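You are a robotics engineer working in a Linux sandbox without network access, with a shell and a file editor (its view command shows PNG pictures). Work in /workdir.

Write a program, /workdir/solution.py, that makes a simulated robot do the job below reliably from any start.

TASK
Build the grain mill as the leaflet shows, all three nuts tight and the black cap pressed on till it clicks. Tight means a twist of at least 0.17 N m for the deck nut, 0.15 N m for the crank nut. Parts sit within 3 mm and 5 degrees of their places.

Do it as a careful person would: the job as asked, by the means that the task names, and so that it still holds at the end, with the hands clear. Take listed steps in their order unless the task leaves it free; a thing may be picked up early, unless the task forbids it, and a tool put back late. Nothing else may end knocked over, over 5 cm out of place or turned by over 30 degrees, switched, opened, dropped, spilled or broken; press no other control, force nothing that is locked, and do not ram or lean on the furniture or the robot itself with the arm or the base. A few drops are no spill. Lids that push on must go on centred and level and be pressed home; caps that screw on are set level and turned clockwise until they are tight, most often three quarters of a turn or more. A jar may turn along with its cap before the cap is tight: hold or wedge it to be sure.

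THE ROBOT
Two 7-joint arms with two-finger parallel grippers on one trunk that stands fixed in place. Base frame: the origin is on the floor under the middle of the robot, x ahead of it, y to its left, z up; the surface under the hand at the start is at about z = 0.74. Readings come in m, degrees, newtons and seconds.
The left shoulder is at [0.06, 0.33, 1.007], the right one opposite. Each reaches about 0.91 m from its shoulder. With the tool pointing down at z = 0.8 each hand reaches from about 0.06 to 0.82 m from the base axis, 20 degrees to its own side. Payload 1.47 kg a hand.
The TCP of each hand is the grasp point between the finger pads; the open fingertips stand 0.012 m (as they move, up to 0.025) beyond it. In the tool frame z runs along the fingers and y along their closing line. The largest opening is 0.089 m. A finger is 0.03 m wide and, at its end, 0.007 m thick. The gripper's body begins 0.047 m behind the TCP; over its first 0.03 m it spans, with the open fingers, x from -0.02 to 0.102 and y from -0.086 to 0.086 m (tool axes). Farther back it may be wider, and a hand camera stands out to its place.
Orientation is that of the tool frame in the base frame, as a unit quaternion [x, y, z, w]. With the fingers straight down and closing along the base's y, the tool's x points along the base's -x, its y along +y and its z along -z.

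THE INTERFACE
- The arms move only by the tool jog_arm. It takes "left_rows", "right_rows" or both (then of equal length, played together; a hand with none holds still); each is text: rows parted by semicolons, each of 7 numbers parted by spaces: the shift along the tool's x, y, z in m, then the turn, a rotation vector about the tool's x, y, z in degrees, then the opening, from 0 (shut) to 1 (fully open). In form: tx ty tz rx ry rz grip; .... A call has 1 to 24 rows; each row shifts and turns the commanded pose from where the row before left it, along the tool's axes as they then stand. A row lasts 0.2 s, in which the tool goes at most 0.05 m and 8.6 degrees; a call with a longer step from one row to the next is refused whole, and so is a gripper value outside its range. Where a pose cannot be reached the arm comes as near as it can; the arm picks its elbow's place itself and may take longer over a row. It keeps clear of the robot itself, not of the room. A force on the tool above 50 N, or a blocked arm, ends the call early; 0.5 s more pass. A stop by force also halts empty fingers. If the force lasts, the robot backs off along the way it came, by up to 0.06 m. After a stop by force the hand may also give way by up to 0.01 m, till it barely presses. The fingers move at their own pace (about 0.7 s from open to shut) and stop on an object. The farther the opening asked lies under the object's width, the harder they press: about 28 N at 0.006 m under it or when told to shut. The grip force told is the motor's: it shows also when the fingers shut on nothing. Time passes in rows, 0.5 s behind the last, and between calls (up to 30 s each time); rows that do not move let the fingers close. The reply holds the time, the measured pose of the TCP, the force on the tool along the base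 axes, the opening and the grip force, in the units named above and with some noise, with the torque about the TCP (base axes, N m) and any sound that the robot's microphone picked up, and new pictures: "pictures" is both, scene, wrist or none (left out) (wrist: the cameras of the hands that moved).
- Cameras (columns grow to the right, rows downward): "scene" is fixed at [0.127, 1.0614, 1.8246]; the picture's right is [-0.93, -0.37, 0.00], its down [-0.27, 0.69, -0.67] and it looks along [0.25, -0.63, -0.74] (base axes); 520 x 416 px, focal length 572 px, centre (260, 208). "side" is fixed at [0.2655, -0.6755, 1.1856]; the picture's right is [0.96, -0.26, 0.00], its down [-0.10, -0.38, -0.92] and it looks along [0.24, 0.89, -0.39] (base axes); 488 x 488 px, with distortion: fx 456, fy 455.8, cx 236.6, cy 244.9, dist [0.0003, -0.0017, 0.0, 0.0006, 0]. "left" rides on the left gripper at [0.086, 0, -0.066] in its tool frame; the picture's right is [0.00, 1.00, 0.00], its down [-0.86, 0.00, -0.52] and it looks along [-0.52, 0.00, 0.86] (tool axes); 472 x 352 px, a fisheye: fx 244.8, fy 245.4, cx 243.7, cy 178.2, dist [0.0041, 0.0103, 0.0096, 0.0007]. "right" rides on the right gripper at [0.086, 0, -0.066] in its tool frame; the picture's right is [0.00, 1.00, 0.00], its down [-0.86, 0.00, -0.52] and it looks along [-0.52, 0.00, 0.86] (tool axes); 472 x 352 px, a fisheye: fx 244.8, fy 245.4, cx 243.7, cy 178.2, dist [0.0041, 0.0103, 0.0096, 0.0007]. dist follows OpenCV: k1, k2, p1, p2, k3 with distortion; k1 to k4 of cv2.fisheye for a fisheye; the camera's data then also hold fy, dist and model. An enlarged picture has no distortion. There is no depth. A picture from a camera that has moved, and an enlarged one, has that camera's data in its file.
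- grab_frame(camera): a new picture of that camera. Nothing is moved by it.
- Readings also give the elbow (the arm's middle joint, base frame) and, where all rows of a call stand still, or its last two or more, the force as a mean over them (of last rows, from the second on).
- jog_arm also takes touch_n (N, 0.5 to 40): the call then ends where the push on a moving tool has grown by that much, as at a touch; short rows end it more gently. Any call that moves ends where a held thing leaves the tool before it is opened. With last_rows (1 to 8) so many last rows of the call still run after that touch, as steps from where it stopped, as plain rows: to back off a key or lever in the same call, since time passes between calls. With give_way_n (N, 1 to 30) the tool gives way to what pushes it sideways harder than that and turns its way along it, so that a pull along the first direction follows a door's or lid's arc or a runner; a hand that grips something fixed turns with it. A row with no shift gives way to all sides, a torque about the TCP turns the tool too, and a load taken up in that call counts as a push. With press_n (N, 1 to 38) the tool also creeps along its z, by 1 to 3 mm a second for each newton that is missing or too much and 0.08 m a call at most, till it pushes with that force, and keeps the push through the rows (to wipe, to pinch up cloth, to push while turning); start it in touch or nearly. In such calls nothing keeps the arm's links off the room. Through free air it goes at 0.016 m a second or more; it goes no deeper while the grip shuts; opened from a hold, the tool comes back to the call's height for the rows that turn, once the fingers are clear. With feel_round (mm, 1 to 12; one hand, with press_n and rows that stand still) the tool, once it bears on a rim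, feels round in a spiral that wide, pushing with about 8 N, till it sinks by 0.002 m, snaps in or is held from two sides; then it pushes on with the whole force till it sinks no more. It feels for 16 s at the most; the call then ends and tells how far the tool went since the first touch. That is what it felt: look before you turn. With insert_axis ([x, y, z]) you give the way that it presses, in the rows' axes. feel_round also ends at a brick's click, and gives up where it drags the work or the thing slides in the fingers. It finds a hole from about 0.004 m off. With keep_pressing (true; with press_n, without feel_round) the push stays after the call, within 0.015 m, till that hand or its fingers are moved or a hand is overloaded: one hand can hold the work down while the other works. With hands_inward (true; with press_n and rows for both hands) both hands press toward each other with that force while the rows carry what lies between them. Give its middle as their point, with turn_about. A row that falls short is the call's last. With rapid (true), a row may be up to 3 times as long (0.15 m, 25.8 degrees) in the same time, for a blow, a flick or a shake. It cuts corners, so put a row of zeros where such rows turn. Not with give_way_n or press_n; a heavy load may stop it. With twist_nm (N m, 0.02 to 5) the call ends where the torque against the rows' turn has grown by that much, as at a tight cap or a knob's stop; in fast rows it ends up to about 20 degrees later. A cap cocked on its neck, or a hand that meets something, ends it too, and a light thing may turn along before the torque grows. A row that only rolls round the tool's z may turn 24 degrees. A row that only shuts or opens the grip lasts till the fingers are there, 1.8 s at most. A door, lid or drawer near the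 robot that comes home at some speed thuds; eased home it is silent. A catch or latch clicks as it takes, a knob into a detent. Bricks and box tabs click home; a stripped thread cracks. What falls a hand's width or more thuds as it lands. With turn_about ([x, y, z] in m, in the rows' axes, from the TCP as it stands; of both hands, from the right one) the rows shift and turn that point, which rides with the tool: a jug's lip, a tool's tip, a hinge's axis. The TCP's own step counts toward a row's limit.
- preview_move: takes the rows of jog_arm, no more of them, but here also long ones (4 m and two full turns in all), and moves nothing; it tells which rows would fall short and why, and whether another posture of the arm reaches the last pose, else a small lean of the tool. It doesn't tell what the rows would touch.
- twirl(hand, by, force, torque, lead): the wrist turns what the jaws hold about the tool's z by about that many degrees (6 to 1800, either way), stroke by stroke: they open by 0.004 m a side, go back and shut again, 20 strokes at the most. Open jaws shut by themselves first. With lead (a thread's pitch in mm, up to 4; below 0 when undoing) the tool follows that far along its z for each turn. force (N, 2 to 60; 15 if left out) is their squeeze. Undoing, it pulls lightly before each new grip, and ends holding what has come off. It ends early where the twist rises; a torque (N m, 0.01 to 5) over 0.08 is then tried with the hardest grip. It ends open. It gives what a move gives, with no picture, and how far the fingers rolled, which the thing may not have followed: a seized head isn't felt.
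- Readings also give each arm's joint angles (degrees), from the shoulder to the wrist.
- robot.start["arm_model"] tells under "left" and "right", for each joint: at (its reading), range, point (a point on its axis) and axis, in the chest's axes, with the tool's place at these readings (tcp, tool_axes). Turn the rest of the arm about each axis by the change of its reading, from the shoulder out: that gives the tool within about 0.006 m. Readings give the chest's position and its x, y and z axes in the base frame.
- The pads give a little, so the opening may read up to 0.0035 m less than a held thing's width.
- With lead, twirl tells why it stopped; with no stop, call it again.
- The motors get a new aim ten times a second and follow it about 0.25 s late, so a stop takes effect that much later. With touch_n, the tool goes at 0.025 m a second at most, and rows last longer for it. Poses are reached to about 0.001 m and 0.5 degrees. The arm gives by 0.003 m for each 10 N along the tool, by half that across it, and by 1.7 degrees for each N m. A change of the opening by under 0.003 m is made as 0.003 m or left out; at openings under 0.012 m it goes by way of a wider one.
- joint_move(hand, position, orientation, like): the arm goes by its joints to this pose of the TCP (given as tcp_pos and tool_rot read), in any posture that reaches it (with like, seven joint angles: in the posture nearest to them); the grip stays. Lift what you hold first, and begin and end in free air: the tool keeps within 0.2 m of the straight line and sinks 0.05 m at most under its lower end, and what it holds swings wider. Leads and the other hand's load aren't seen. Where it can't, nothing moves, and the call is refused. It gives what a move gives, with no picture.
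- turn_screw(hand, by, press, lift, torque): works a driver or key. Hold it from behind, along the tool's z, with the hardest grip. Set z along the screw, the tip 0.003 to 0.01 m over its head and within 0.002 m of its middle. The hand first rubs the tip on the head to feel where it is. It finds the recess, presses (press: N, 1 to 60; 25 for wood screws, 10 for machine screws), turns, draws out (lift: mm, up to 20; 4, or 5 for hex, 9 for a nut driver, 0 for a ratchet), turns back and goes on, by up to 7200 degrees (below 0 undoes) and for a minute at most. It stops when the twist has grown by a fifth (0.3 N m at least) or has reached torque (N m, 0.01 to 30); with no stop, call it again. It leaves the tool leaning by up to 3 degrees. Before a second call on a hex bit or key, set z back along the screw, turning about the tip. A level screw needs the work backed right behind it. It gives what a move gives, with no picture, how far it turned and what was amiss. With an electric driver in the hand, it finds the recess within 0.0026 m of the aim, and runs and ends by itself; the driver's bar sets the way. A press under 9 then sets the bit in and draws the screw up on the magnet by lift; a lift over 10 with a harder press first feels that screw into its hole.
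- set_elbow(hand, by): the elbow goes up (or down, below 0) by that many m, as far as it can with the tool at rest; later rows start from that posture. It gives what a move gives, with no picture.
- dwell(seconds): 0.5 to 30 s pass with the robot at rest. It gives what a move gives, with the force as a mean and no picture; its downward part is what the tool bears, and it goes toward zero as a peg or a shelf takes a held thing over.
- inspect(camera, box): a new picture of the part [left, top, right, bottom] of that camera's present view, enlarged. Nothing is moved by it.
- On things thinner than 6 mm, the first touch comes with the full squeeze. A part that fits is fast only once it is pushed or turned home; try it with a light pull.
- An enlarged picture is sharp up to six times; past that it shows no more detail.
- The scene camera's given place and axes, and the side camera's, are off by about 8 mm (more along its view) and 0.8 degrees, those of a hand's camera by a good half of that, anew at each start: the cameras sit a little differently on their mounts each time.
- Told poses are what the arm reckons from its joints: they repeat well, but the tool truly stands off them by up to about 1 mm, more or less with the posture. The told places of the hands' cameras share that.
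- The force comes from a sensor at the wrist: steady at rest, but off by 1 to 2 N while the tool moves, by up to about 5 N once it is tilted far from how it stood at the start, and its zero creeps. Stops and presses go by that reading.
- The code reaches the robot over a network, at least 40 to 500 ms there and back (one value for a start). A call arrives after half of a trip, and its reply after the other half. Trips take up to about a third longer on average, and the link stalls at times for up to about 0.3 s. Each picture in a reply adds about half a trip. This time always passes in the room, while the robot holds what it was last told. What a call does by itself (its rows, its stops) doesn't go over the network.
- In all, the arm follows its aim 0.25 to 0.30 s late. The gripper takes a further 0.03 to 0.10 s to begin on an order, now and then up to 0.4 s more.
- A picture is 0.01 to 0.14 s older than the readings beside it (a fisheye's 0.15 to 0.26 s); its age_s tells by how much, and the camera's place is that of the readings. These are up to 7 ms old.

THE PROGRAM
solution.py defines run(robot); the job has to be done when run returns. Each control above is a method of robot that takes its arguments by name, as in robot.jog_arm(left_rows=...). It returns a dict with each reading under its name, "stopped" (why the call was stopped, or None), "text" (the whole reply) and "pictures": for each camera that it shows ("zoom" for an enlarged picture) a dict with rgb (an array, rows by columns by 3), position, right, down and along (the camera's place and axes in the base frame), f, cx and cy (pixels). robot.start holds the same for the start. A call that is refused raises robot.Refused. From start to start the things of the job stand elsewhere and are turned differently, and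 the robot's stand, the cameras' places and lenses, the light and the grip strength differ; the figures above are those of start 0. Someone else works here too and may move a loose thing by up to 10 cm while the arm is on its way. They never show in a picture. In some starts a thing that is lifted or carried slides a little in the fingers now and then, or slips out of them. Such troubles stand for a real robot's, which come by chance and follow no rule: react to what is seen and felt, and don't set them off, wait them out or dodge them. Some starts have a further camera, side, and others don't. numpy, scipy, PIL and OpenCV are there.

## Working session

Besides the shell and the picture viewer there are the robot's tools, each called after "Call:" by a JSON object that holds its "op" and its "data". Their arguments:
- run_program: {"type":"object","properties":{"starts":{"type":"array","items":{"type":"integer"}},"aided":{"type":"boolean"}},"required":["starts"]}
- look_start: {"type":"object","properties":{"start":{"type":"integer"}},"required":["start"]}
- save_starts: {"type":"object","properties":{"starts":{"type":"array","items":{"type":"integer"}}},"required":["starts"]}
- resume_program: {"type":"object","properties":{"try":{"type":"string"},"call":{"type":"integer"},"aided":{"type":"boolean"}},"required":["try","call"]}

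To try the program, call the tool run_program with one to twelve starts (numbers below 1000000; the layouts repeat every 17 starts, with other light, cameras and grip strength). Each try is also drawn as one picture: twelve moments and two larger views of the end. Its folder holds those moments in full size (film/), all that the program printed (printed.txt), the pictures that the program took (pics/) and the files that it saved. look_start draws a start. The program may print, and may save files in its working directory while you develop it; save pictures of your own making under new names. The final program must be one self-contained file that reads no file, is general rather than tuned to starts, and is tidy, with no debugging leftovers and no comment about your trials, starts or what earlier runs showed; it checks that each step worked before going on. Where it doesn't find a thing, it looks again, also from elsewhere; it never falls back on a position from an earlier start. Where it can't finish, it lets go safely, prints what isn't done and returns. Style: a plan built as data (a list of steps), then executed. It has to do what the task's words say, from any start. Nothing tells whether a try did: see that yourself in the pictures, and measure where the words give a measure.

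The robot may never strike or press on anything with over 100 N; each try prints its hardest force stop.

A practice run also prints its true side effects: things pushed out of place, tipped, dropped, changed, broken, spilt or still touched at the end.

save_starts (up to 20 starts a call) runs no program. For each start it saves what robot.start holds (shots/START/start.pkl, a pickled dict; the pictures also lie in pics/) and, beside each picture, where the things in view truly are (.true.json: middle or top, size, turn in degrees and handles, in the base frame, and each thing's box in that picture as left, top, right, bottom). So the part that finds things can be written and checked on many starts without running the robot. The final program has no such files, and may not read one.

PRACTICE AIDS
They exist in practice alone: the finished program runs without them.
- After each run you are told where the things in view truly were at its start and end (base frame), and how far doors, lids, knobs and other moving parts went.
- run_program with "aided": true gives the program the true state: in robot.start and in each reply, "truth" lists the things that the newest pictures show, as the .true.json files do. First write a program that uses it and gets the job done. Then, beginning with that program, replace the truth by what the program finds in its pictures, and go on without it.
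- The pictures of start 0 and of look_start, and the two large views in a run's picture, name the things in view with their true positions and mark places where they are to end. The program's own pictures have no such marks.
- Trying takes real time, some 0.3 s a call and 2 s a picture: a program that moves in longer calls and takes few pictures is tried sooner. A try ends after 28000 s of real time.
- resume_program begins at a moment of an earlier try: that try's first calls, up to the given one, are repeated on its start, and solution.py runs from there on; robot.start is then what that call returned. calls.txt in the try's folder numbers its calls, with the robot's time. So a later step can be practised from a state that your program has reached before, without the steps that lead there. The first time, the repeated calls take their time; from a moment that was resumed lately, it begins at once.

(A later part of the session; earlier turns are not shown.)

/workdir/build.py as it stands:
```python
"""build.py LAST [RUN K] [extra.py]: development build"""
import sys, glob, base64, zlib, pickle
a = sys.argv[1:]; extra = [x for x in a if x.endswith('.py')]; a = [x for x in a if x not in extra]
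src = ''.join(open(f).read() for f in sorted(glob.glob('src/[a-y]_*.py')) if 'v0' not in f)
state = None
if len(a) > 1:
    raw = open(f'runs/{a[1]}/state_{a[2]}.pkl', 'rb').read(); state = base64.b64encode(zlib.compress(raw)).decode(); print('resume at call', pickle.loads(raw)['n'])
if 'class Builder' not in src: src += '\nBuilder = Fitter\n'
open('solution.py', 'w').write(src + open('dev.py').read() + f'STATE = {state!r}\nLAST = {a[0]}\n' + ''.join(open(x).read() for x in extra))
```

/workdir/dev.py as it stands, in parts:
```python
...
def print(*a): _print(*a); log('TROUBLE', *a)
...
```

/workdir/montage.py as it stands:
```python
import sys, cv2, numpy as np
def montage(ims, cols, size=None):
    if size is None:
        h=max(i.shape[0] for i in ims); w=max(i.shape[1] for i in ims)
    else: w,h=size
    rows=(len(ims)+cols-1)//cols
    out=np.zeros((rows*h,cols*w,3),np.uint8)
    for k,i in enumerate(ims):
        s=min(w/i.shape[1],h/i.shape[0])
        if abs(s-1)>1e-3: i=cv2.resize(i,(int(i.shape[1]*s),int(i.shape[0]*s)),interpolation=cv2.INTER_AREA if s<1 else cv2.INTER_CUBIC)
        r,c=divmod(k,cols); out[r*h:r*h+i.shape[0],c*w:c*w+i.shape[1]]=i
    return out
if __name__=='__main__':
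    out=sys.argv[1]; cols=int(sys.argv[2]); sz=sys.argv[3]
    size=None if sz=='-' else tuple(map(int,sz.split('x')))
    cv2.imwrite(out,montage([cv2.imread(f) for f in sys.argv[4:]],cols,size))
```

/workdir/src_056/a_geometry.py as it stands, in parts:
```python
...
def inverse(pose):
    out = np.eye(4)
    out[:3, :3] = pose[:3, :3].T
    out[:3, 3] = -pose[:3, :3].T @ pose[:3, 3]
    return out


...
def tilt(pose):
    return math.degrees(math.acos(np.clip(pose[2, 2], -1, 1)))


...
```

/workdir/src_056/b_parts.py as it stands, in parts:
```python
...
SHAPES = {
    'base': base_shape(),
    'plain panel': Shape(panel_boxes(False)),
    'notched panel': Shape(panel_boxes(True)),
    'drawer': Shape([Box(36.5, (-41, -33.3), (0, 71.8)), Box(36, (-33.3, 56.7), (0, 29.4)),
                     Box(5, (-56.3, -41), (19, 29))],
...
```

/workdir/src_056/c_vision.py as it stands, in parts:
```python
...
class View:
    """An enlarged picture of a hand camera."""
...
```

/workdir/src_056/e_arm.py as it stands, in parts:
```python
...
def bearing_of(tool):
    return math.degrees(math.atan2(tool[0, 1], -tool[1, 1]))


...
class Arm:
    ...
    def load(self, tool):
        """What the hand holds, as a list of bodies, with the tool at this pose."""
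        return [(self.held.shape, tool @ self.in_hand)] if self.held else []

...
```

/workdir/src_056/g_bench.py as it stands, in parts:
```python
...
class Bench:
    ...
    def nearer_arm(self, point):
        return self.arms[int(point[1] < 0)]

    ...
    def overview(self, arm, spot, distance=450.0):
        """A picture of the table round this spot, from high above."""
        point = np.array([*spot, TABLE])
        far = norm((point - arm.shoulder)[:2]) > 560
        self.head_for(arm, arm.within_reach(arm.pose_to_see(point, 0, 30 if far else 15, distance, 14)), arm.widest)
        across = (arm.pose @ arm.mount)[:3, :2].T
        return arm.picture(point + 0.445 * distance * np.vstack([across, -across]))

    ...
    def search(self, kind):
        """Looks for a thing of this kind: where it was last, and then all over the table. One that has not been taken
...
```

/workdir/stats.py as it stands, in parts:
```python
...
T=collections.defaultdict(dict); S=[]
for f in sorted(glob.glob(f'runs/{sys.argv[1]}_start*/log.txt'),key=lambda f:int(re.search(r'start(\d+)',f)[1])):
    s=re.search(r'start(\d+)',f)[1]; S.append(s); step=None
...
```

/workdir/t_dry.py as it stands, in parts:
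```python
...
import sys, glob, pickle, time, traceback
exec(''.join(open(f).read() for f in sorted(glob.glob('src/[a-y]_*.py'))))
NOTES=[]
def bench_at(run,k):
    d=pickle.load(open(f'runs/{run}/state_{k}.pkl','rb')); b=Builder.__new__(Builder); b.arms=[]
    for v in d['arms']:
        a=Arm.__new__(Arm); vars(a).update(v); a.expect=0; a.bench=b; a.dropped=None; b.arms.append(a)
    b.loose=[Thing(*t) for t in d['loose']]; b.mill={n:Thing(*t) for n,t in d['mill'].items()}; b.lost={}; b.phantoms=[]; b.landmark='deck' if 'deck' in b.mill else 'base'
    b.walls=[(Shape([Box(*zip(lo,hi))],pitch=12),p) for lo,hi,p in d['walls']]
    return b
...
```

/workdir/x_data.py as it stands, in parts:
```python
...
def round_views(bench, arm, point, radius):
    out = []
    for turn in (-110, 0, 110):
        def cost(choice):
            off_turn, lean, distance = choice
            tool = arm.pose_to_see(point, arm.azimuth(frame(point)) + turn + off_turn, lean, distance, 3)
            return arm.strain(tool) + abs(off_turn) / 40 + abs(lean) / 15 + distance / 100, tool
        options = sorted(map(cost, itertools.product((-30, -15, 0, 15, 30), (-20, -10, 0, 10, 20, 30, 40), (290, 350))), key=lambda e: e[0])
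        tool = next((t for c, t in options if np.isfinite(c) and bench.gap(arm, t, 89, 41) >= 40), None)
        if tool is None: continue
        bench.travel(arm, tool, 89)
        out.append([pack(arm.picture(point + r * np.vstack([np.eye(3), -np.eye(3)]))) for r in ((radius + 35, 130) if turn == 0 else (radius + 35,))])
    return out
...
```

Call:
{"op": "run_program", "data": {"starts": [0,2,4,5,7,8,10,12,14,16], "aided": true}}

```text
start 0: the program ran to its end; ended at 342 s after 202 calls; force stops 0; side effects: none; picture: runs/057_start0/film.png
truly, at the start (base frame, m): mill base middle [0.616, 0.151, 0.798], turned -87.0 degrees; notched side panel middle [0.671, 0.506, 0.783], turned -103.0 degrees; plain back panel middle [0.706, 0.497, 0.783], turned -103.0 degrees; notched side panel middle [0.741, 0.489, 0.783], turned -103.0 degrees; meal drawer middle [0.607, 0.352, 0.776], turned -90.0 degrees; spindle bridge middle [0.431, 0.245, 0.75], turned 53.0 degrees; square spindle middle [0.666, 0.027, 0.806], turned -73.0 degrees; gap ring middle [0.563, -0.106, 0.743], turned 7.0 degrees; cone burr middle [0.431, -0.184, 0.75], turned 45.0 degrees; bearing sleeve middle [0.658, -0.203, 0.765], turned -119.0 degrees; mill deck middle [0.482, 0.528, 0.754], turned 148.0 degrees; ring burr middle [0.575, 0.008, 0.753], turned 25.0 degrees; copper hopper middle [0.702, -0.088, 0.762], turned -90.0 degrees; mill crank middle [0.558, -0.166, 0.766], turned 24.0 degrees; crank grip middle [0.462, -0.007, 0.755], turned -6.0 degrees; deck nut middle [0.506, 0.171, 0.746], turned -40.0 degrees
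truly, at the end (base frame, m): mill base middle [0.616, 0.151, 0.798], turned -87.0 degrees; notched side panel middle [0.671, 0.506, 0.783], turned -103.0 degrees; plain back panel middle [0.706, 0.497, 0.783], turned -103.0 degrees; notched side panel middle [0.741, 0.489, 0.783], turned -103.0 degrees; meal drawer middle [0.357, 0.455, 0.783], turned -78.0 degrees; spindle bridge middle [0.43, 0.245, 0.75], turned 53.0 degrees; square spindle middle [0.616, 0.126, 0.768], turned 158.0 degrees; gap ring middle [0.521, 0.29, 0.75], turned -5.0 degrees; cone burr middle [0.366, 0.253, 0.75], turned 84.0 degrees; bearing sleeve middle [0.658, -0.203, 0.765], turned -119.0 degrees; mill deck middle [0.464, 0.536, 0.754], turned 143.0 degrees; ring burr middle [0.527, 0.464, 0.753], turned 38.0 degrees; copper hopper middle [0.702, -0.088, 0.762], turned -90.0 degrees; mill crank middle [0.611, 0.113, 0.766], turned -103.0 degrees; crank grip middle [0.527, 0.18, 0.754], turned 62.0 degrees; deck nut middle [0.506, 0.171, 0.746], turned -41.0 degrees

start 2: the program ran to its end; ended at 379 s after 180 calls; force stops 0; side effects: none; picture: runs/057_start2/film.png
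truly, at the start (base frame, m): mill base middle [0.609, -0.057, 0.798], turned -86.0 degrees; notched side panel middle [0.732, 0.278, 0.783], turned -116.0 degrees; plain back panel middle [0.765, 0.262, 0.783], turned -116.0 degrees; notched side panel middle [0.797, 0.247, 0.783], turned -116.0 degrees; meal drawer middle [0.395, 0.012, 0.776], turned -169.0 degrees; spindle bridge middle [0.595, 0.119, 0.75], turned 151.0 degrees; square spindle middle [0.678, -0.194, 0.806], turned -80.0 degrees; gap ring middle [0.574, -0.343, 0.743], turned 102.0 degrees; cone burr middle [0.377, -0.108, 0.75], turned 161.0 degrees; bearing sleeve middle [0.33, -0.082, 0.765], turned 2.0 degrees; mill deck middle [0.422, 0.2, 0.754], turned 31.0 degrees; ring burr middle [0.476, -0.167, 0.753], turned -96.0 degrees; copper hopper middle [0.677, -0.305, 0.762], turned -163.0 degrees; mill crank middle [0.546, -0.261, 0.766], turned 73.0 degrees; crank grip middle [0.573, -0.46, 0.755], turned 59.0 degrees; deck nut middle [0.541, -0.184, 0.746], turned 67.0 degrees
truly, at the end (base frame, m): mill base middle [0.609, -0.057, 0.798], turned -86.0 degrees; notched side panel middle [0.732, 0.278, 0.783], turned -116.0 degrees; plain back panel middle [0.765, 0.262, 0.783], turned -116.0 degrees; notched side panel middle [0.797, 0.247, 0.783], turned -116.0 degrees; meal drawer middle [0.395, 0.012, 0.776], turned -169.0 degrees; spindle bridge middle [0.595, 0.119, 0.75], turned 151.0 degrees; square spindle middle [0.454, 0.151, 0.756], turned -60.0 degrees; gap ring middle [0.574, -0.343, 0.743], turned 102.0 degrees; cone burr middle [0.596, -0.299, 0.75], turned 12.0 degrees; bearing sleeve middle [0.58, -0.322, 0.765], turned 10.0 degrees; mill deck middle [0.422,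 0.199, 0.754], turned 30.0 degrees; ring burr middle [0.476, -0.167, 0.753], turned -97.0 degrees; copper hopper middle [0.677, -0.305, 0.762], turned -163.0 degrees; mill crank middle [0.645, -0.078, 0.784], turned 45.0 degrees; crank grip middle [0.741, -0.299, 0.755], turned 69.0 degrees; deck nut middle [0.541, -0.184, 0.746], turned 67.0 degrees

start 4: the program ran to its end; ended at 385 s after 200 calls; force stops 0; side effects: none; picture: runs/057_start4/film.png
truly, at the start (base frame, m): mill base middle [0.588, 0.01, 0.798], turned 0.0 degrees; notched side panel middle [0.678, 0.331, 0.783], turned -68.0 degrees; plain back panel middle [0.712, 0.344, 0.783], turned -68.0 degrees; notched side panel middle [0.745, 0.358, 0.783], turned -68.0 degrees; meal drawer middle [0.676, 0.218, 0.776], turned -104.0 degrees; spindle bridge middle [0.516, 0.181, 0.75], turned 124.0 degrees; square spindle middle [0.663, -0.154, 0.806], turned -108.0 degrees; gap ring middle [0.454, -0.237, 0.743], turned 155.0 degrees; cone burr middle [0.456, 0.027, 0.75], turned -17.0 degrees; bearing sleeve middle [0.361, 0.003, 0.765], turned 120.0 degrees; mill deck middle [0.376, 0.183, 0.746], turned -112.0 degrees; ring burr middle [0.722, -0.032, 0.753], turned -5.0 degrees; copper hopper middle [0.753, -0.309, 0.762], turned -95.0 degrees; mill crank middle [0.518, -0.239, 0.766], turned 76.0 degrees; crank grip middle [0.386, -0.133, 0.755], turned 152.0 degrees; deck nut middle [0.487, 0.416, 0.746], turned -48.0 degrees
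truly, at the end (base frame, m): mill base middle [0.588, 0.01, 0.798], turned 0.0 degrees; notched side panel middle [0.678, 0.33, 0.783], turned -68.0 degrees; plain back panel middle [0.273, 0.159, 0.777], turned 117.0 degrees; notched side panel middle [0.745, 0.358, 0.783], turned -68.0 degrees; meal drawer middle [0.451, 0.261, 0.783], turned 174.0 degrees; spindle bridge middle [0.511, 0.178, 0.75], turned 120.0 degrees; square spindle middle [0.663, -0.154, 0.806], turned -108.0 degrees; gap ring middle [0.454, -0.237, 0.743], turned 155.0 degrees; cone burr middle [0.356, 0.098, 0.754], turned -16.0 degrees; bearing sleeve middle [0.361, 0.003, 0.765], turned 120.0 degrees; mill deck middle [0.375, 0.183, 0.746], turned -112.0 degrees; ring burr middle [0.722, -0.032, 0.753], turned -5.0 degrees; copper hopper middle [0.406, 0.152, 0.774], turned -134.0 degrees; mill crank middle [0.536, 0.14, 0.778], turned -101.0 degrees; crank grip middle [0.386, -0.133, 0.755], turned 152.0 degrees; deck nut middle [0.487, 0.416, 0.746], turned -48.0 degrees

start 5: the program ran to its end; ended at 409 s after 203 calls; force stops 0; side effects: none; picture: runs/057_start5/film.png
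truly, at the start (base frame, m): mill base middle [0.591, 0.039, 0.798], turned -91.0 degrees; notched side panel middle [0.684, 0.351, 0.783], turned -97.0 degrees; plain back panel middle [0.719, 0.347, 0.783], turned -97.0 degrees; notched side panel middle [0.755, 0.343, 0.783], turned -97.0 degrees; meal drawer middle [0.577, 0.24, 0.776], turned -60.0 degrees; spindle bridge middle [0.433, 0.104, 0.75], turned -105.0 degrees; square spindle middle [0.716, -0.075, 0.806], turned -118.0 degrees; gap ring middle [0.735, 0.158, 0.743], turned 33.0 degrees; cone burr middle [0.396, -0.041, 0.75], turned 111.0 degrees; bearing sleeve middle [0.599, -0.119, 0.765], turned 113.0 degrees; mill deck middle [0.506, 0.427, 0.754], turned -80.0 degrees; ring burr middle [0.397, -0.12, 0.753], turned -151.0 degrees; copper hopper middle [0.761, -0.285, 0.762], turned -46.0 degrees; mill crank middle [0.582, -0.288, 0.766], turned -177.0 degrees; crank grip middle [0.472, -0.09, 0.755], turned 28.0 degrees; deck nut middle [0.445, 0.224, 0.746], turned 72.0 degrees
truly, at the end (base frame, m): mill base middle [0.591, 0.039, 0.798], turned -91.0 degrees; notched side panel middle [0.683, 0.351, 0.783], turned -97.0 degrees; plain back panel middle [0.719, 0.347, 0.783], turned -97.0 degrees; notched side panel middle [0.755, 0.343, 0.783], turned -97.0 degrees; meal drawer middle [0.622, 0.409, 0.782], turned 7.0 degrees; spindle bridge middle [0.433, 0.104, 0.75], turned -105.0 degrees; square spindle middle [0.716, -0.075, 0.806], turned -118.0 degrees; gap ring middle [0.735, 0.158, 0.743], turned 33.0 degrees; cone burr middle [0.396, -0.041, 0.75], turned 111.0 degrees; bearing sleeve middle [0.383, 0.049, 0.749], turned -97.0 degrees; mill deck middle [0.47, -0.14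, 0.762], turned -177.0 degrees; ring burr middle [0.397, -0.12, 0.753], turned -151.0 degrees; copper hopper middle [0.761, -0.286, 0.762], turned -45.0 degrees; mill crank middle [0.579, -0.087, 0.75], turned -159.0 degrees; crank grip middle [0.553, 0.064, 0.773], turned 41.0 degrees; deck nut middle [0.667, -0.144, 0.757], turned 144.0 degrees

start 7: the program ran to its end; ended at 327 s after 180 calls; force stops 0; side effects: none; picture: runs/057_start7/film.png
truly, at the start (base frame, m): mill base middle [0.59, 0.062, 0.798], turned -5.0 degrees; notched side panel middle [0.707, 0.355, 0.783], turned -64.0 degrees; plain back panel middle [0.74, 0.371, 0.783], turned -64.0 degrees; notched side panel middle [0.772, 0.387, 0.783], turned -64.0 degrees; meal drawer middle [0.631, 0.258, 0.776], turned -91.0 degrees; spindle bridge middle [0.368, 0.135, 0.75], turned -51.0 degrees; square spindle middle [0.725, -0.098, 0.806], turned -105.0 degrees; gap ring middle [0.657, -0.106, 0.743], turned 150.0 degrees; cone burr middle [0.594, -0.264, 0.75], turned 39.0 degrees; bearing sleeve middle [0.576, -0.075, 0.765], turned 151.0 degrees; mill deck middle [0.467, 0.353, 0.758], turned 84.0 degrees; ring burr middle [0.39, 0.015, 0.753], turned 142.0 degrees; copper hopper middle [0.687, -0.23, 0.762], turned 91.0 degrees; mill crank middle [0.562, -0.124, 0.766], turned -169.0 degrees; crank grip middle [0.728, -0.037, 0.755], turned -75.0 degrees; deck nut middle [0.453, 0.117, 0.746], turned 11.0 degrees
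truly, at the end (base frame, m): mill base middle [0.59, 0.062, 0.798], turned -5.0 degrees; notched side panel middle [0.707, 0.355, 0.783], turned -64.0 degrees; plain back panel middle [0.74, 0.371, 0.783], turned -64.0 degrees; notched side panel middle [0.772, 0.387, 0.783], turned -64.0 degrees; meal drawer middle [0.448, 0.064, 0.783], turned -77.0 degrees; spindle bridge middle [0.549, 0.059, 0.777], turned -32.0 degrees; square spindle middle [0.587, 0.21, 0.746], turned -92.0 degrees; gap ring middle [0.634, -0.082, 0.743], turned 143.0 degrees; cone burr middle [0.594, -0.264, 0.75], turned 39.0 degrees; bearing sleeve middle [0.548, -0.069, 0.749], turned 79.0 degrees; mill deck middle [0.467, 0.353, 0.758], turned 84.0 degrees; ring burr middle [0.39, 0.014, 0.753], turned 143.0 degrees; copper hopper middle [0.638, -0.086, 0.764], turned 51.0 degrees; mill crank middle [0.553, 0.086, 0.784], turned -138.0 degrees; crank grip middle [0.728, -0.037, 0.755], turned -75.0 degrees; deck nut middle [0.674, -0.084, 0.746], turned -97.0 degrees

start 8: the program ran to its end; ended at 368 s after 189 calls; force stops 0; side effects: none; picture: runs/057_start8/film.png
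truly, at the start (base frame, m): mill base middle [0.599, 0.032, 0.798], turned -87.0 degrees; notched side panel middle [0.671, 0.361, 0.783], turned -80.0 degrees; plain back panel middle [0.707, 0.368, 0.783], turned -80.0 degrees; notched side panel middle [0.742, 0.374, 0.783], turned -80.0 degrees; meal drawer middle [0.417, 0.117, 0.776], turned 58.0 degrees; spindle bridge middle [0.383, -0.078, 0.75], turned 112.0 degrees; square spindle middle [0.72, -0.101, 0.806], turned -69.0 degrees; gap ring middle [0.487, -0.016, 0.743], turned -125.0 degrees; cone burr middle [0.395, -0.23, 0.75], turned -101.0 degrees; bearing sleeve middle [0.717, -0.001, 0.765], turned -76.0 degrees; mill deck middle [0.427, 0.275, 0.753], turned -172.0 degrees; ring burr middle [0.566, -0.124, 0.753], turned -120.0 degrees; copper hopper middle [0.699, -0.228, 0.762], turned 80.0 degrees; mill crank middle [0.529, -0.299, 0.766], turned -104.0 degrees; crank grip middle [0.482, -0.161, 0.755], turned 54.0 degrees; deck nut middle [0.701, 0.205, 0.746], turned 116.0 degrees
truly, at the end (base frame, m): mill base middle [0.599, 0.032, 0.798], turned -87.0 degrees; notched side panel middle [0.671, 0.361, 0.783], turned -80.0 degrees; plain back panel middle [0.707, 0.368, 0.783], turned -80.0 degrees; notched side panel middle [0.742, 0.374, 0.783], turned -80.0 degrees; meal drawer middle [0.708, 0.077, 0.785], turned -177.0 degrees; spindle bridge middle [0.625, -0.238, 0.75], turned 0.0 degrees; square spindle middle [0.72, -0.101, 0.806], turned -69.0 degrees; gap ring middle [0.418, -0.17, 0.743], turned -36.0 degrees; cone burr middle [0.618, -0.28, 0.75], turned -89.0 degrees; bearing sleeve middle [0.717, -0.001, 0.765], turned -76.0 degrees; mill deck middle [0.503,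 -0.116, 0.765], turned 128.0 degrees; ring burr middle [0.566, -0.124, 0.753], turned -120.0 degrees; copper hopper middle [0.559, 0.189, 0.769], turned -135.0 degrees; mill crank middle [0.529, -0.302, 0.766], turned -105.0 degrees; crank grip middle [0.531, -0.24, 0.755], turned 68.0 degrees; deck nut middle [0.701, 0.205, 0.746], turned 116.0 degrees

start 10: the program ran to its end; ended at 352 s after 199 calls; force stops 0; side effects: none; picture: runs/057_start10/film.png
truly, at the start (base frame, m): mill base middle [0.665, -0.008, 0.798], turned -90.0 degrees; notched side panel middle [0.751, 0.322, 0.783], turned -82.0 degrees; plain back panel middle [0.787, 0.327, 0.783], turned -82.0 degrees; notched side panel middle [0.823, 0.332, 0.783], turned -82.0 degrees; meal drawer middle [0.743, 0.158, 0.776], turned 23.0 degrees; spindle bridge middle [0.502, 0.057, 0.75], turned 34.0 degrees; square spindle middle [0.782, -0.19, 0.806], turned -81.0 degrees; gap ring middle [0.458, -0.066, 0.743], turned -112.0 degrees; cone burr middle [0.592, 0.159, 0.75], turned -136.0 degrees; bearing sleeve middle [0.786, -0.01, 0.765], turned 67.0 degrees; mill deck middle [0.432, 0.19, 0.746], turned 178.0 degrees; ring burr middle [0.578, -0.142, 0.753], turned 57.0 degrees; copper hopper middle [0.683, -0.159, 0.762], turned 89.0 degrees; mill crank middle [0.681, -0.337, 0.766], turned 45.0 degrees; crank grip middle [0.446, -0.253, 0.755], turned -168.0 degrees; deck nut middle [0.523, -0.049, 0.746], turned 173.0 degrees
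truly, at the end (base frame, m): mill base middle [0.665, -0.007, 0.798], turned -90.0 degrees; notched side panel middle [0.751, 0.322, 0.783], turned -82.0 degrees; plain back panel middle [0.513, -0.202, 0.744], turned 1.0 degrees; notched side panel middle [0.823, 0.332, 0.783], turned -82.0 degrees; meal drawer middle [0.676, -0.012, 0.814], turned -26.0 degrees; spindle bridge middle [0.467, -0.232, 0.773], turned 44.0 degrees; square spindle middle [0.782, -0.19, 0.806], turned -81.0 degrees; gap ring middle [0.458, -0.066, 0.743], turned -112.0 degrees; cone burr middle [0.591, 0.161, 0.75], turned -136.0 degrees; bearing sleeve middle [0.786, -0.01, 0.765], turned 67.0 degrees; mill deck middle [0.432, 0.19, 0.746], turned 178.0 degrees; ring burr middle [0.578, -0.141, 0.753], turned 57.0 degrees; copper hopper middle [0.626, -0.271, 0.762], turned -178.0 degrees; mill crank middle [0.617, 0.141, 0.766], turned -124.0 degrees; crank grip middle [0.447, -0.253, 0.755], turned -168.0 degrees; deck nut middle [0.562, -0.32, 0.751], turned 110.0 degrees

start 12: the program ran to its end; ended at 341 s after 188 calls; force stops 0; side effects: none; picture: runs/057_start12/film.png
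truly, at the start (base frame, m): mill base middle [0.621, 0.039, 0.798], turned -85.0 degrees; notched side panel middle [0.658, 0.362, 0.783], turned -106.0 degrees; plain back panel middle [0.692, 0.353, 0.783], turned -106.0 degrees; notched side panel middle [0.727, 0.343, 0.783], turned -106.0 degrees; meal drawer middle [0.667, 0.206, 0.776], turned 30.0 degrees; spindle bridge middle [0.529, 0.222, 0.75], turned -78.0 degrees; square spindle middle [0.668, -0.115, 0.806], turned -85.0 degrees; gap ring middle [0.737, -0.041, 0.743], turned 50.0 degrees; cone burr middle [0.428, -0.295, 0.75], turned -165.0 degrees; bearing sleeve middle [0.507, -0.157, 0.765], turned -75.0 degrees; mill deck middle [0.41, 0.223, 0.746], turned -88.0 degrees; ring burr middle [0.532, -0.224, 0.753], turned 143.0 degrees; copper hopper middle [0.684, -0.249, 0.762], turned 107.0 degrees; mill crank middle [0.391, 0.046, 0.766], turned -34.0 degrees; crank grip middle [0.474, -0.026, 0.755], turned 93.0 degrees; deck nut middle [0.477, 0.128, 0.746], turned 144.0 degrees
truly, at the end (base frame, m): mill base middle [0.621, 0.039, 0.798], turned -85.0 degrees; notched side panel middle [0.657, 0.362, 0.783], turned -105.0 degrees; plain back panel middle [0.65, 0.042, 0.792], turned -35.0 degrees; notched side panel middle [0.726, 0.343, 0.783], turned -105.0 degrees; meal drawer middle [0.667, 0.206, 0.776], turned 30.0 degrees; spindle bridge middle [0.443, -0.151, 0.75], turned -46.0 degrees; square spindle middle [0.687, 0.055, 0.763], turned 5.0 degrees; gap ring middle [0.737, -0.041, 0.743], turned 50.0 degrees; cone burr middle [0.622, -0.028, 0.768], turned 159.0 degrees; bearing sleeve middle [0.507, -0.157, 0.765], turned -75.0 degrees; mill deck middle [0.552, -0.266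, 0.767], turned -31.0 degrees; ring burr middle [0.53, -0.224, 0.753], turned 144.0 degrees; copper hopper middle [0.567, 0.064, 0.837], turned 177.0 degrees; mill crank middle [0.391, 0.046, 0.766], turned -34.0 degrees; crank grip middle [0.474, -0.026, 0.755], turned 93.0 degrees; deck nut middle [0.477, 0.128, 0.746], turned 144.0 degrees

start 14: the program ran to its end; ended at 324 s after 175 calls; force stops 0; side effects: none; picture: runs/057_start14/film.png
truly, at the start (base frame, m): mill base middle [0.621, 0.152, 0.798], turned -92.0 degrees; notched side panel middle [0.746, 0.474, 0.783], turned -110.0 degrees; plain back panel middle [0.78, 0.462, 0.783], turned -110.0 degrees; notched side panel middle [0.814, 0.449, 0.783], turned -110.0 degrees; meal drawer middle [0.666, 0.316, 0.776], turned 127.0 degrees; spindle bridge middle [0.566, 0.312, 0.75], turned -91.0 degrees; square spindle middle [0.715, 0.012, 0.806], turned -69.0 degrees; gap ring middle [0.5, 0.178, 0.743], turned -19.0 degrees; cone burr middle [0.43, 0.112, 0.75], turned -23.0 degrees; bearing sleeve middle [0.442, -0.11, 0.765], turned -38.0 degrees; mill deck middle [0.405, 0.38, 0.746], turned -28.0 degrees; ring burr middle [0.625, -0.02, 0.753], turned 150.0 degrees; copper hopper middle [0.696, -0.131, 0.762], turned -94.0 degrees; mill crank middle [0.583, -0.138, 0.766], turned -135.0 degrees; crank grip middle [0.42, 0.025, 0.755], turned 122.0 degrees; deck nut middle [0.506, 0.06, 0.746], turned 172.0 degrees
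truly, at the end (base frame, m): mill base middle [0.621, 0.152, 0.798], turned -92.0 degrees; notched side panel middle [0.746, 0.474, 0.783], turned -110.0 degrees; plain back panel middle [0.78, 0.462, 0.783], turned -110.0 degrees; notched side panel middle [0.814, 0.449, 0.783], turned -110.0 degrees; meal drawer middle [0.338, 0.228, 0.776], turned 112.0 degrees; spindle bridge middle [0.566, 0.311, 0.75], turned -91.0 degrees; square spindle middle [0.511, 0.1, 0.746], turned 149.0 degrees; gap ring middle [0.363, -0.116, 0.75], turned 63.0 degrees; cone burr middle [0.62, 0.204, 0.772], turned -129.0 degrees; bearing sleeve middle [0.442, -0.11, 0.765], turned -38.0 degrees; mill deck middle [0.524, 0.309, 0.759], turned -1.0 degrees; ring burr middle [0.625, -0.02, 0.753], turned 150.0 degrees; copper hopper middle [0.696, -0.131, 0.762], turned -94.0 degrees; mill crank middle [0.583, -0.138, 0.766], turned -135.0 degrees; crank grip middle [0.42, 0.025, 0.755], turned 122.0 degrees; deck nut middle [0.506, 0.06, 0.746], turned 172.0 degrees

start 16: the program ran to its end; ended at 304 s after 182 calls; force stops 0; side effects: none; picture: runs/057_start16/film.png
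truly, at the start (base frame, m): mill base middle [0.62, 0.006, 0.798], turned -88.0 degrees; notched side panel middle [0.653, 0.303, 0.783], turned -95.0 degrees; plain back panel middle [0.689, 0.299, 0.783], turned -95.0 degrees; notched side panel middle [0.725, 0.296, 0.783], turned -95.0 degrees; meal drawer middle [0.659, 0.168, 0.776], turned -30.0 degrees; spindle bridge middle [0.586, 0.429, 0.75], turned -168.0 degrees; square spindle middle [0.694, -0.152, 0.806], turned -93.0 degrees; gap ring middle [0.67, -0.214, 0.743], turned 49.0 degrees; cone burr middle [0.535, -0.256, 0.75], turned -55.0 degrees; bearing sleeve middle [0.497, -0.138, 0.765], turned -124.0 degrees; mill deck middle [0.434, 0.351, 0.758], turned 88.0 degrees; ring burr middle [0.799, -0.282, 0.753], turned -1.0 degrees; copper hopper middle [0.54, -0.363, 0.762], turned -177.0 degrees; mill crank middle [0.386, -0.172, 0.766], turned 39.0 degrees; crank grip middle [0.683, -0.313, 0.755], turned 109.0 degrees; deck nut middle [0.417, 0.041, 0.746], turned 160.0 degrees
truly, at the end (base frame, m): mill base middle [0.62, 0.006, 0.798], turned -88.0 degrees; notched side panel middle [0.653, 0.303, 0.783], turned -95.0 degrees; plain back panel middle [0.663, 0.415, 0.764], turned 15.0 degrees; notched side panel middle [0.725, 0.296, 0.783], turned -95.0 degrees; meal drawer middle [0.485, -0.141, 0.758], turned -160.0 degrees; spindle bridge middle [0.586, 0.429, 0.75], turned -168.0 degrees; square spindle middle [0.694, -0.152, 0.806], turned -93.0 degrees; gap ring middle [0.671, -0.213, 0.743], turned 49.0 degrees; cone burr middle [0.538, -0.255, 0.75], turned -56.0 degrees; bearing sleeve middle [0.491, -0.141, 0.765], turned -128.0 degrees; mill deck middle [0.569, 0.464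, 0.76], turned 88.0 degrees; ring burr middle [0.799, -0.282, 0.753], turned -1.0 degrees; copper hopper middle [0.637, -0.227, 0.762], turned 128.0 degrees; mill crank middle [0.386, -0.172, 0.766], turned 39.0 degrees; crank grip middle [0.683, -0.313, 0.755], turned 109.0 degrees; deck nut middle [0.496, 0.104, 0.751], turned 165.0 degrees
```

```bash
cd /workdir; cat > t_case.py <<'EOF'
import sys, glob, pickle, time, re
exec(''.join(open(f).read() for f in sorted(glob.glob('src/[a-y]_*.py'))))
from montage import montage
def unpack(d):
    v = View(d, d['tool'], inverse(d['tool']) @ d['pose'], d['opening']); return v
CASES = []
for f in sorted(glob.glob('runs/057_start*/cases.pkl'), key=lambda f: int(re.search(r'start(\d+)', f)[1])):
    for c in pickle.load(open(f, 'rb')): c['run'] = re.search(r'start(\d+)', f)[1]; CASES.append(c)
def bodies_of(c): return [(SHAPES[k.replace('gone ', '')], p) for k, p in c['bodies'] if not k.startswith('gone')]
if __name__ == '__main__':
    ims = []
    for i, c in enumerate(CASES):
        im = c['views'][0][0]['rgb'][::-1, ::-1, ::-1].copy(); cv2.putText(im, '%d %s t%d' % (i, c['kind'], c['truth']['tilt']), (5, 40), 0, 1.3, (0, 0, 255), 3); ims.append(im)
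    cv2.imwrite('v/m.png', montage(ims, 10, (190, 190))); print(len(ims), [len(c['views']) for c in CASES])
EOF
python t_case.py; grep -h SKIP runs/057_*/log.txt | cut -c1-100
```

```text
SKIP sleeve the fingers met something on their way to the sleeve
SKIP ring burr the ring burr is no longer where it was
SKIP deck nut the fingers met something on their way to the deck nut
SKIP bridge no hand can take the bridge as it stands
SKIP cone burr the cone burr slipped out of the fingers
SKIP gap ring no hand can take the gap ring as it stands
SKIP deck the fingers met something on their way to the deck
SKIP gap ring the gap ring is no longer where it was
SKIP bridge the fingers met something on their way to the bridge
SKIP hopper the hopper slipped out of the fingers
SKIP cone burr no hand can take the cone burr as it stands
SKIP ring burr no hand can take the ring burr as it standsTraceback (most recent call last):
  File "/workdir/t_case.py", line 13, in <module>
    im = c['views'][0][0]['rgb'][::-1, ::-1, ::-1].copy(); cv2.putText(im, '%d %s t%d' % (i, c['kind'], c['truth']['tilt']), (5, 40), 0, 1.3, (0, 0, 255), 3); ims.append(im)
         ~~~~~~~~~~^^^
IndexError: list index out of range
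```

View /workdir/v/m.png

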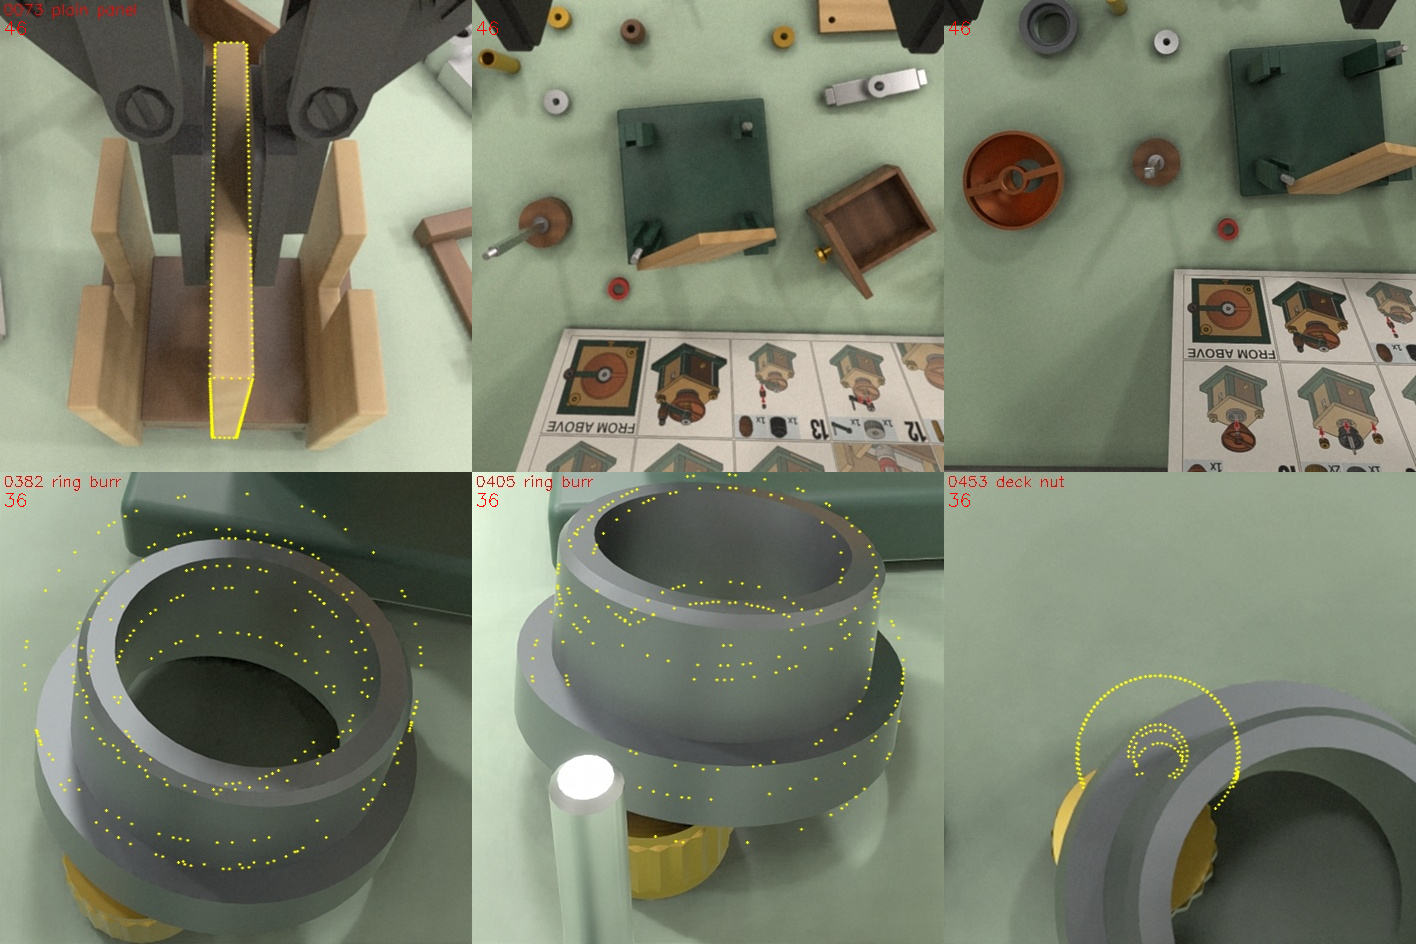

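```bash
cd /workdir && sed -i "s/im = c\['views'\]\[0\]\[0\]\['rgb'\]/im = (c['views'][0][0] if c['views'] else c['over'])['rgb']/" t_case.py && python t_case.py
```

```text
58 [0, 0, 0, 0, 0, 0, 0, 0, 0, 0, 0, 0, 0, 0, 0, 0, 0, 0, 0, 0, 0, 0, 0, 0, 0, 0, 0, 0, 0, 0, 0, 0, 0, 0, 0, 0, 0, 0, 0, 0, 0, 0, 0, 0, 0, 0, 0, 0, 0, 0, 0, 0, 0, 0, 0, 0, 0, 0]
```

View /workdir/v/m.png

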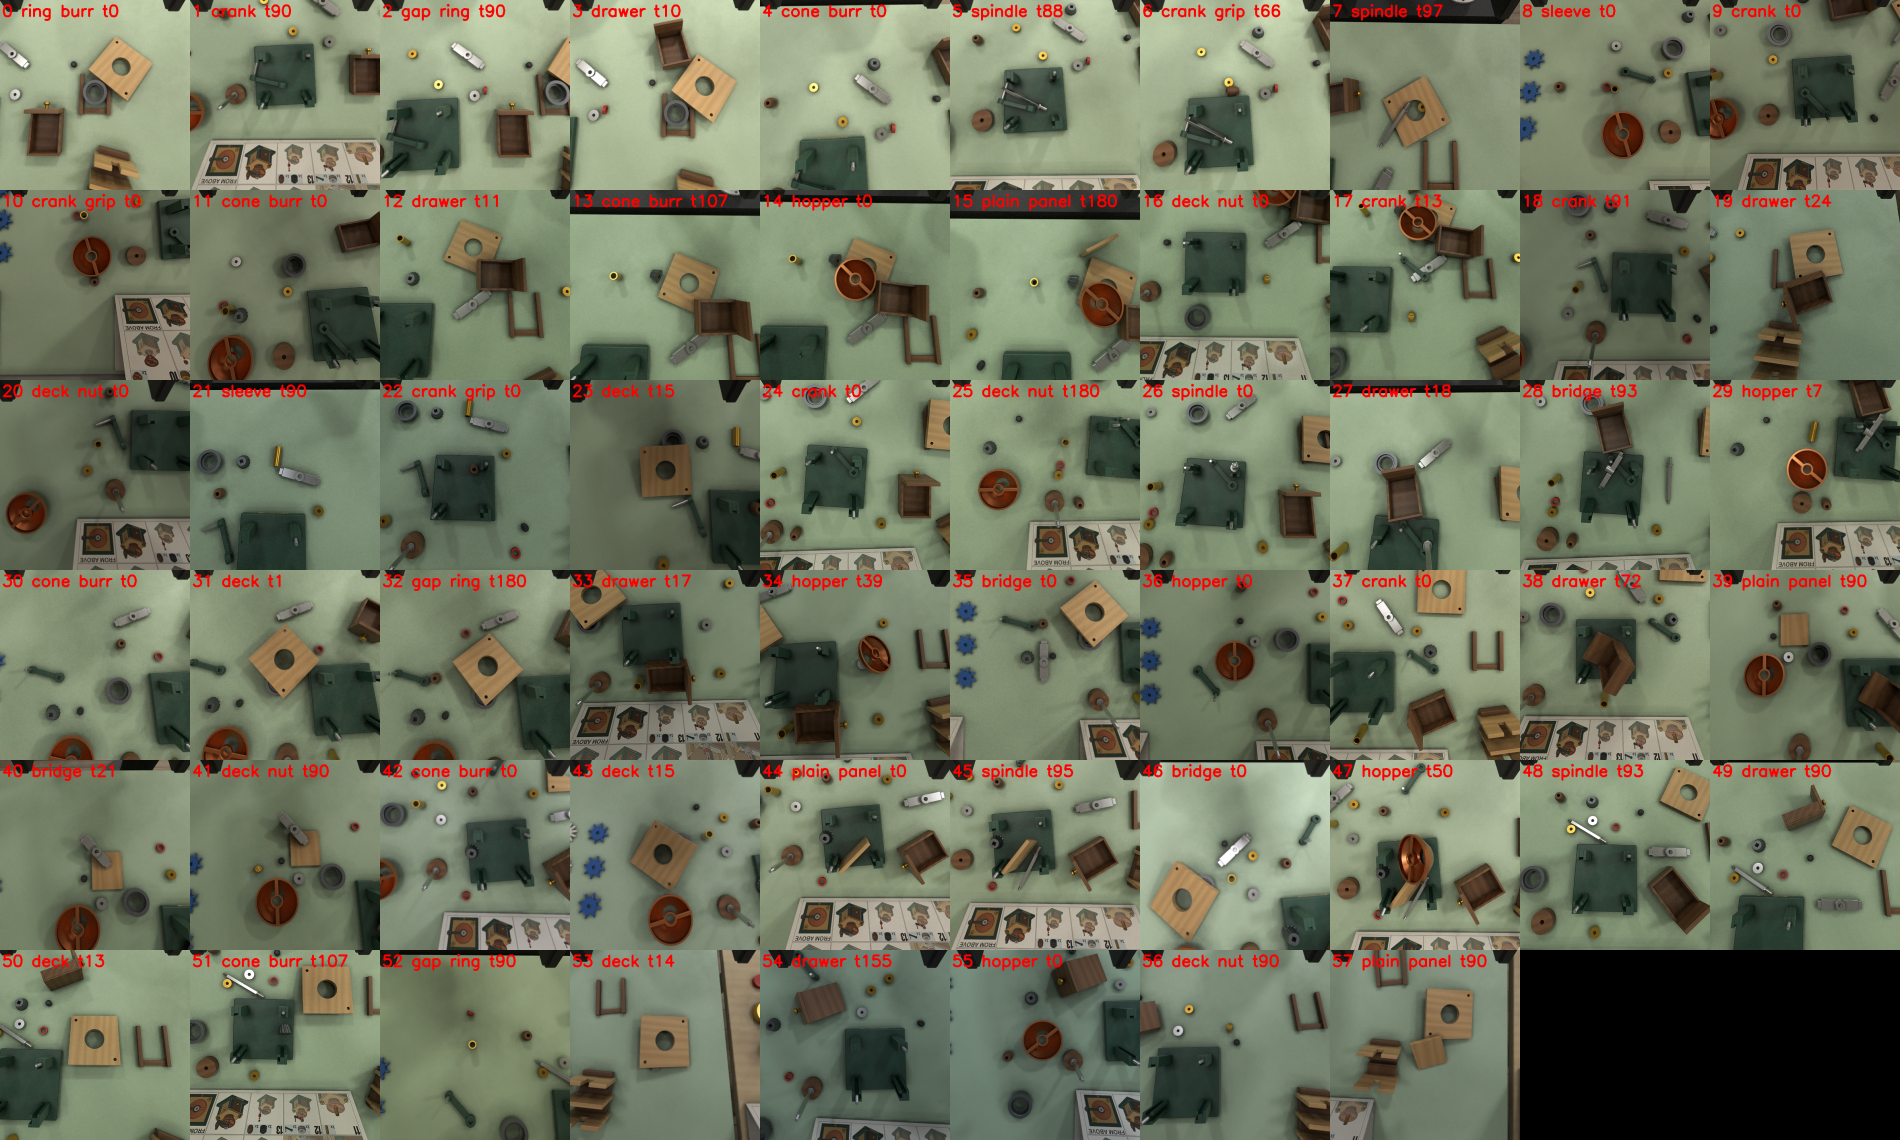

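```bash
cd /workdir && sed -i 's/bench.gap(arm, t, 89, 41) >= 40/bench.gap(arm, t, 89, 29) >= 28/' x_data.py && cat > /tmp/tv.py <<'EOF'
import sys; sys.argv=['x']
exec(open('t_dry.py').read().split("if __name__")[0])
exec(open('x_data.py').read()); pack=lambda v: 0
b=bench_at('056_start36',9)
for p in ((570,-168,765),(609,-57,850),(750,-300,760),(300,100,750),(740,450,760),(760,100,750)):
    p=np.array(p,float); arm=b.nearer_arm(p); b.overview(arm,p[:2]); T=[]
    tr=b.travel; b.travel=lambda a,t,o=None:(T.append((round(bearing_of(t)),round(180-tilt(t)),(t@a.mount)[:3,3].round().tolist())),tr(a,t,o))
    print(p,round_views(b,arm,p,30),T); b.travel=tr
EOF
python /tmp/tv.py; python build.py -1 x_data.py && python -c "import solution" && rm -f log.txt
```

```text
[ 570. -168.  765.] [[0], [0, 0], [0]] [(-92, 0, [562.0, -306.0, 1020.0]), (18, 0, [702.0, -128.0, 1020.0]), (128, 0, [488.0, -57.0, 1020.0])]
[609. -57. 850.] [[0], [0, 0], [0]] [(-84, 0, [622.0, -194.0, 1105.0]), (26, 10, [692.0, -18.0, 1125.0]), (136, 0, [511.0, 40.0, 1105.0])]
[ 750. -300.  760.] [[0], [0, 0], [0]] [(-108, 0, [706.0, -431.0, 1015.0]), (2, 10, [842.0, -298.0, 1035.0]), (112, 0, [699.0, -172.0, 1015.0])]
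[300. 100. 750.] [[0], [0, 0], [0]] [(-154, 0, [175.0, 41.0, 1005.0]), (-44, 0, [399.0, 3.0, 1005.0]), (66, 0, [357.0, 226.0, 1005.0])]
[740. 450. 760.] [[0], [0, 0], [0]] [(-100, 0, [714.0, 314.0, 1015.0]), (10, 10, [831.0, 464.0, 1035.0]), (120, 0, [672.0, 571.0, 1015.0])]
[760. 100. 750.] [[0], [0, 0], [0]] [(-143, 10, [614.0, -7.0, 977.0]), (-18, 20, [800.0, 85.0, 1037.0]), (107, 10, [710.0, 273.0, 977.0])]
```

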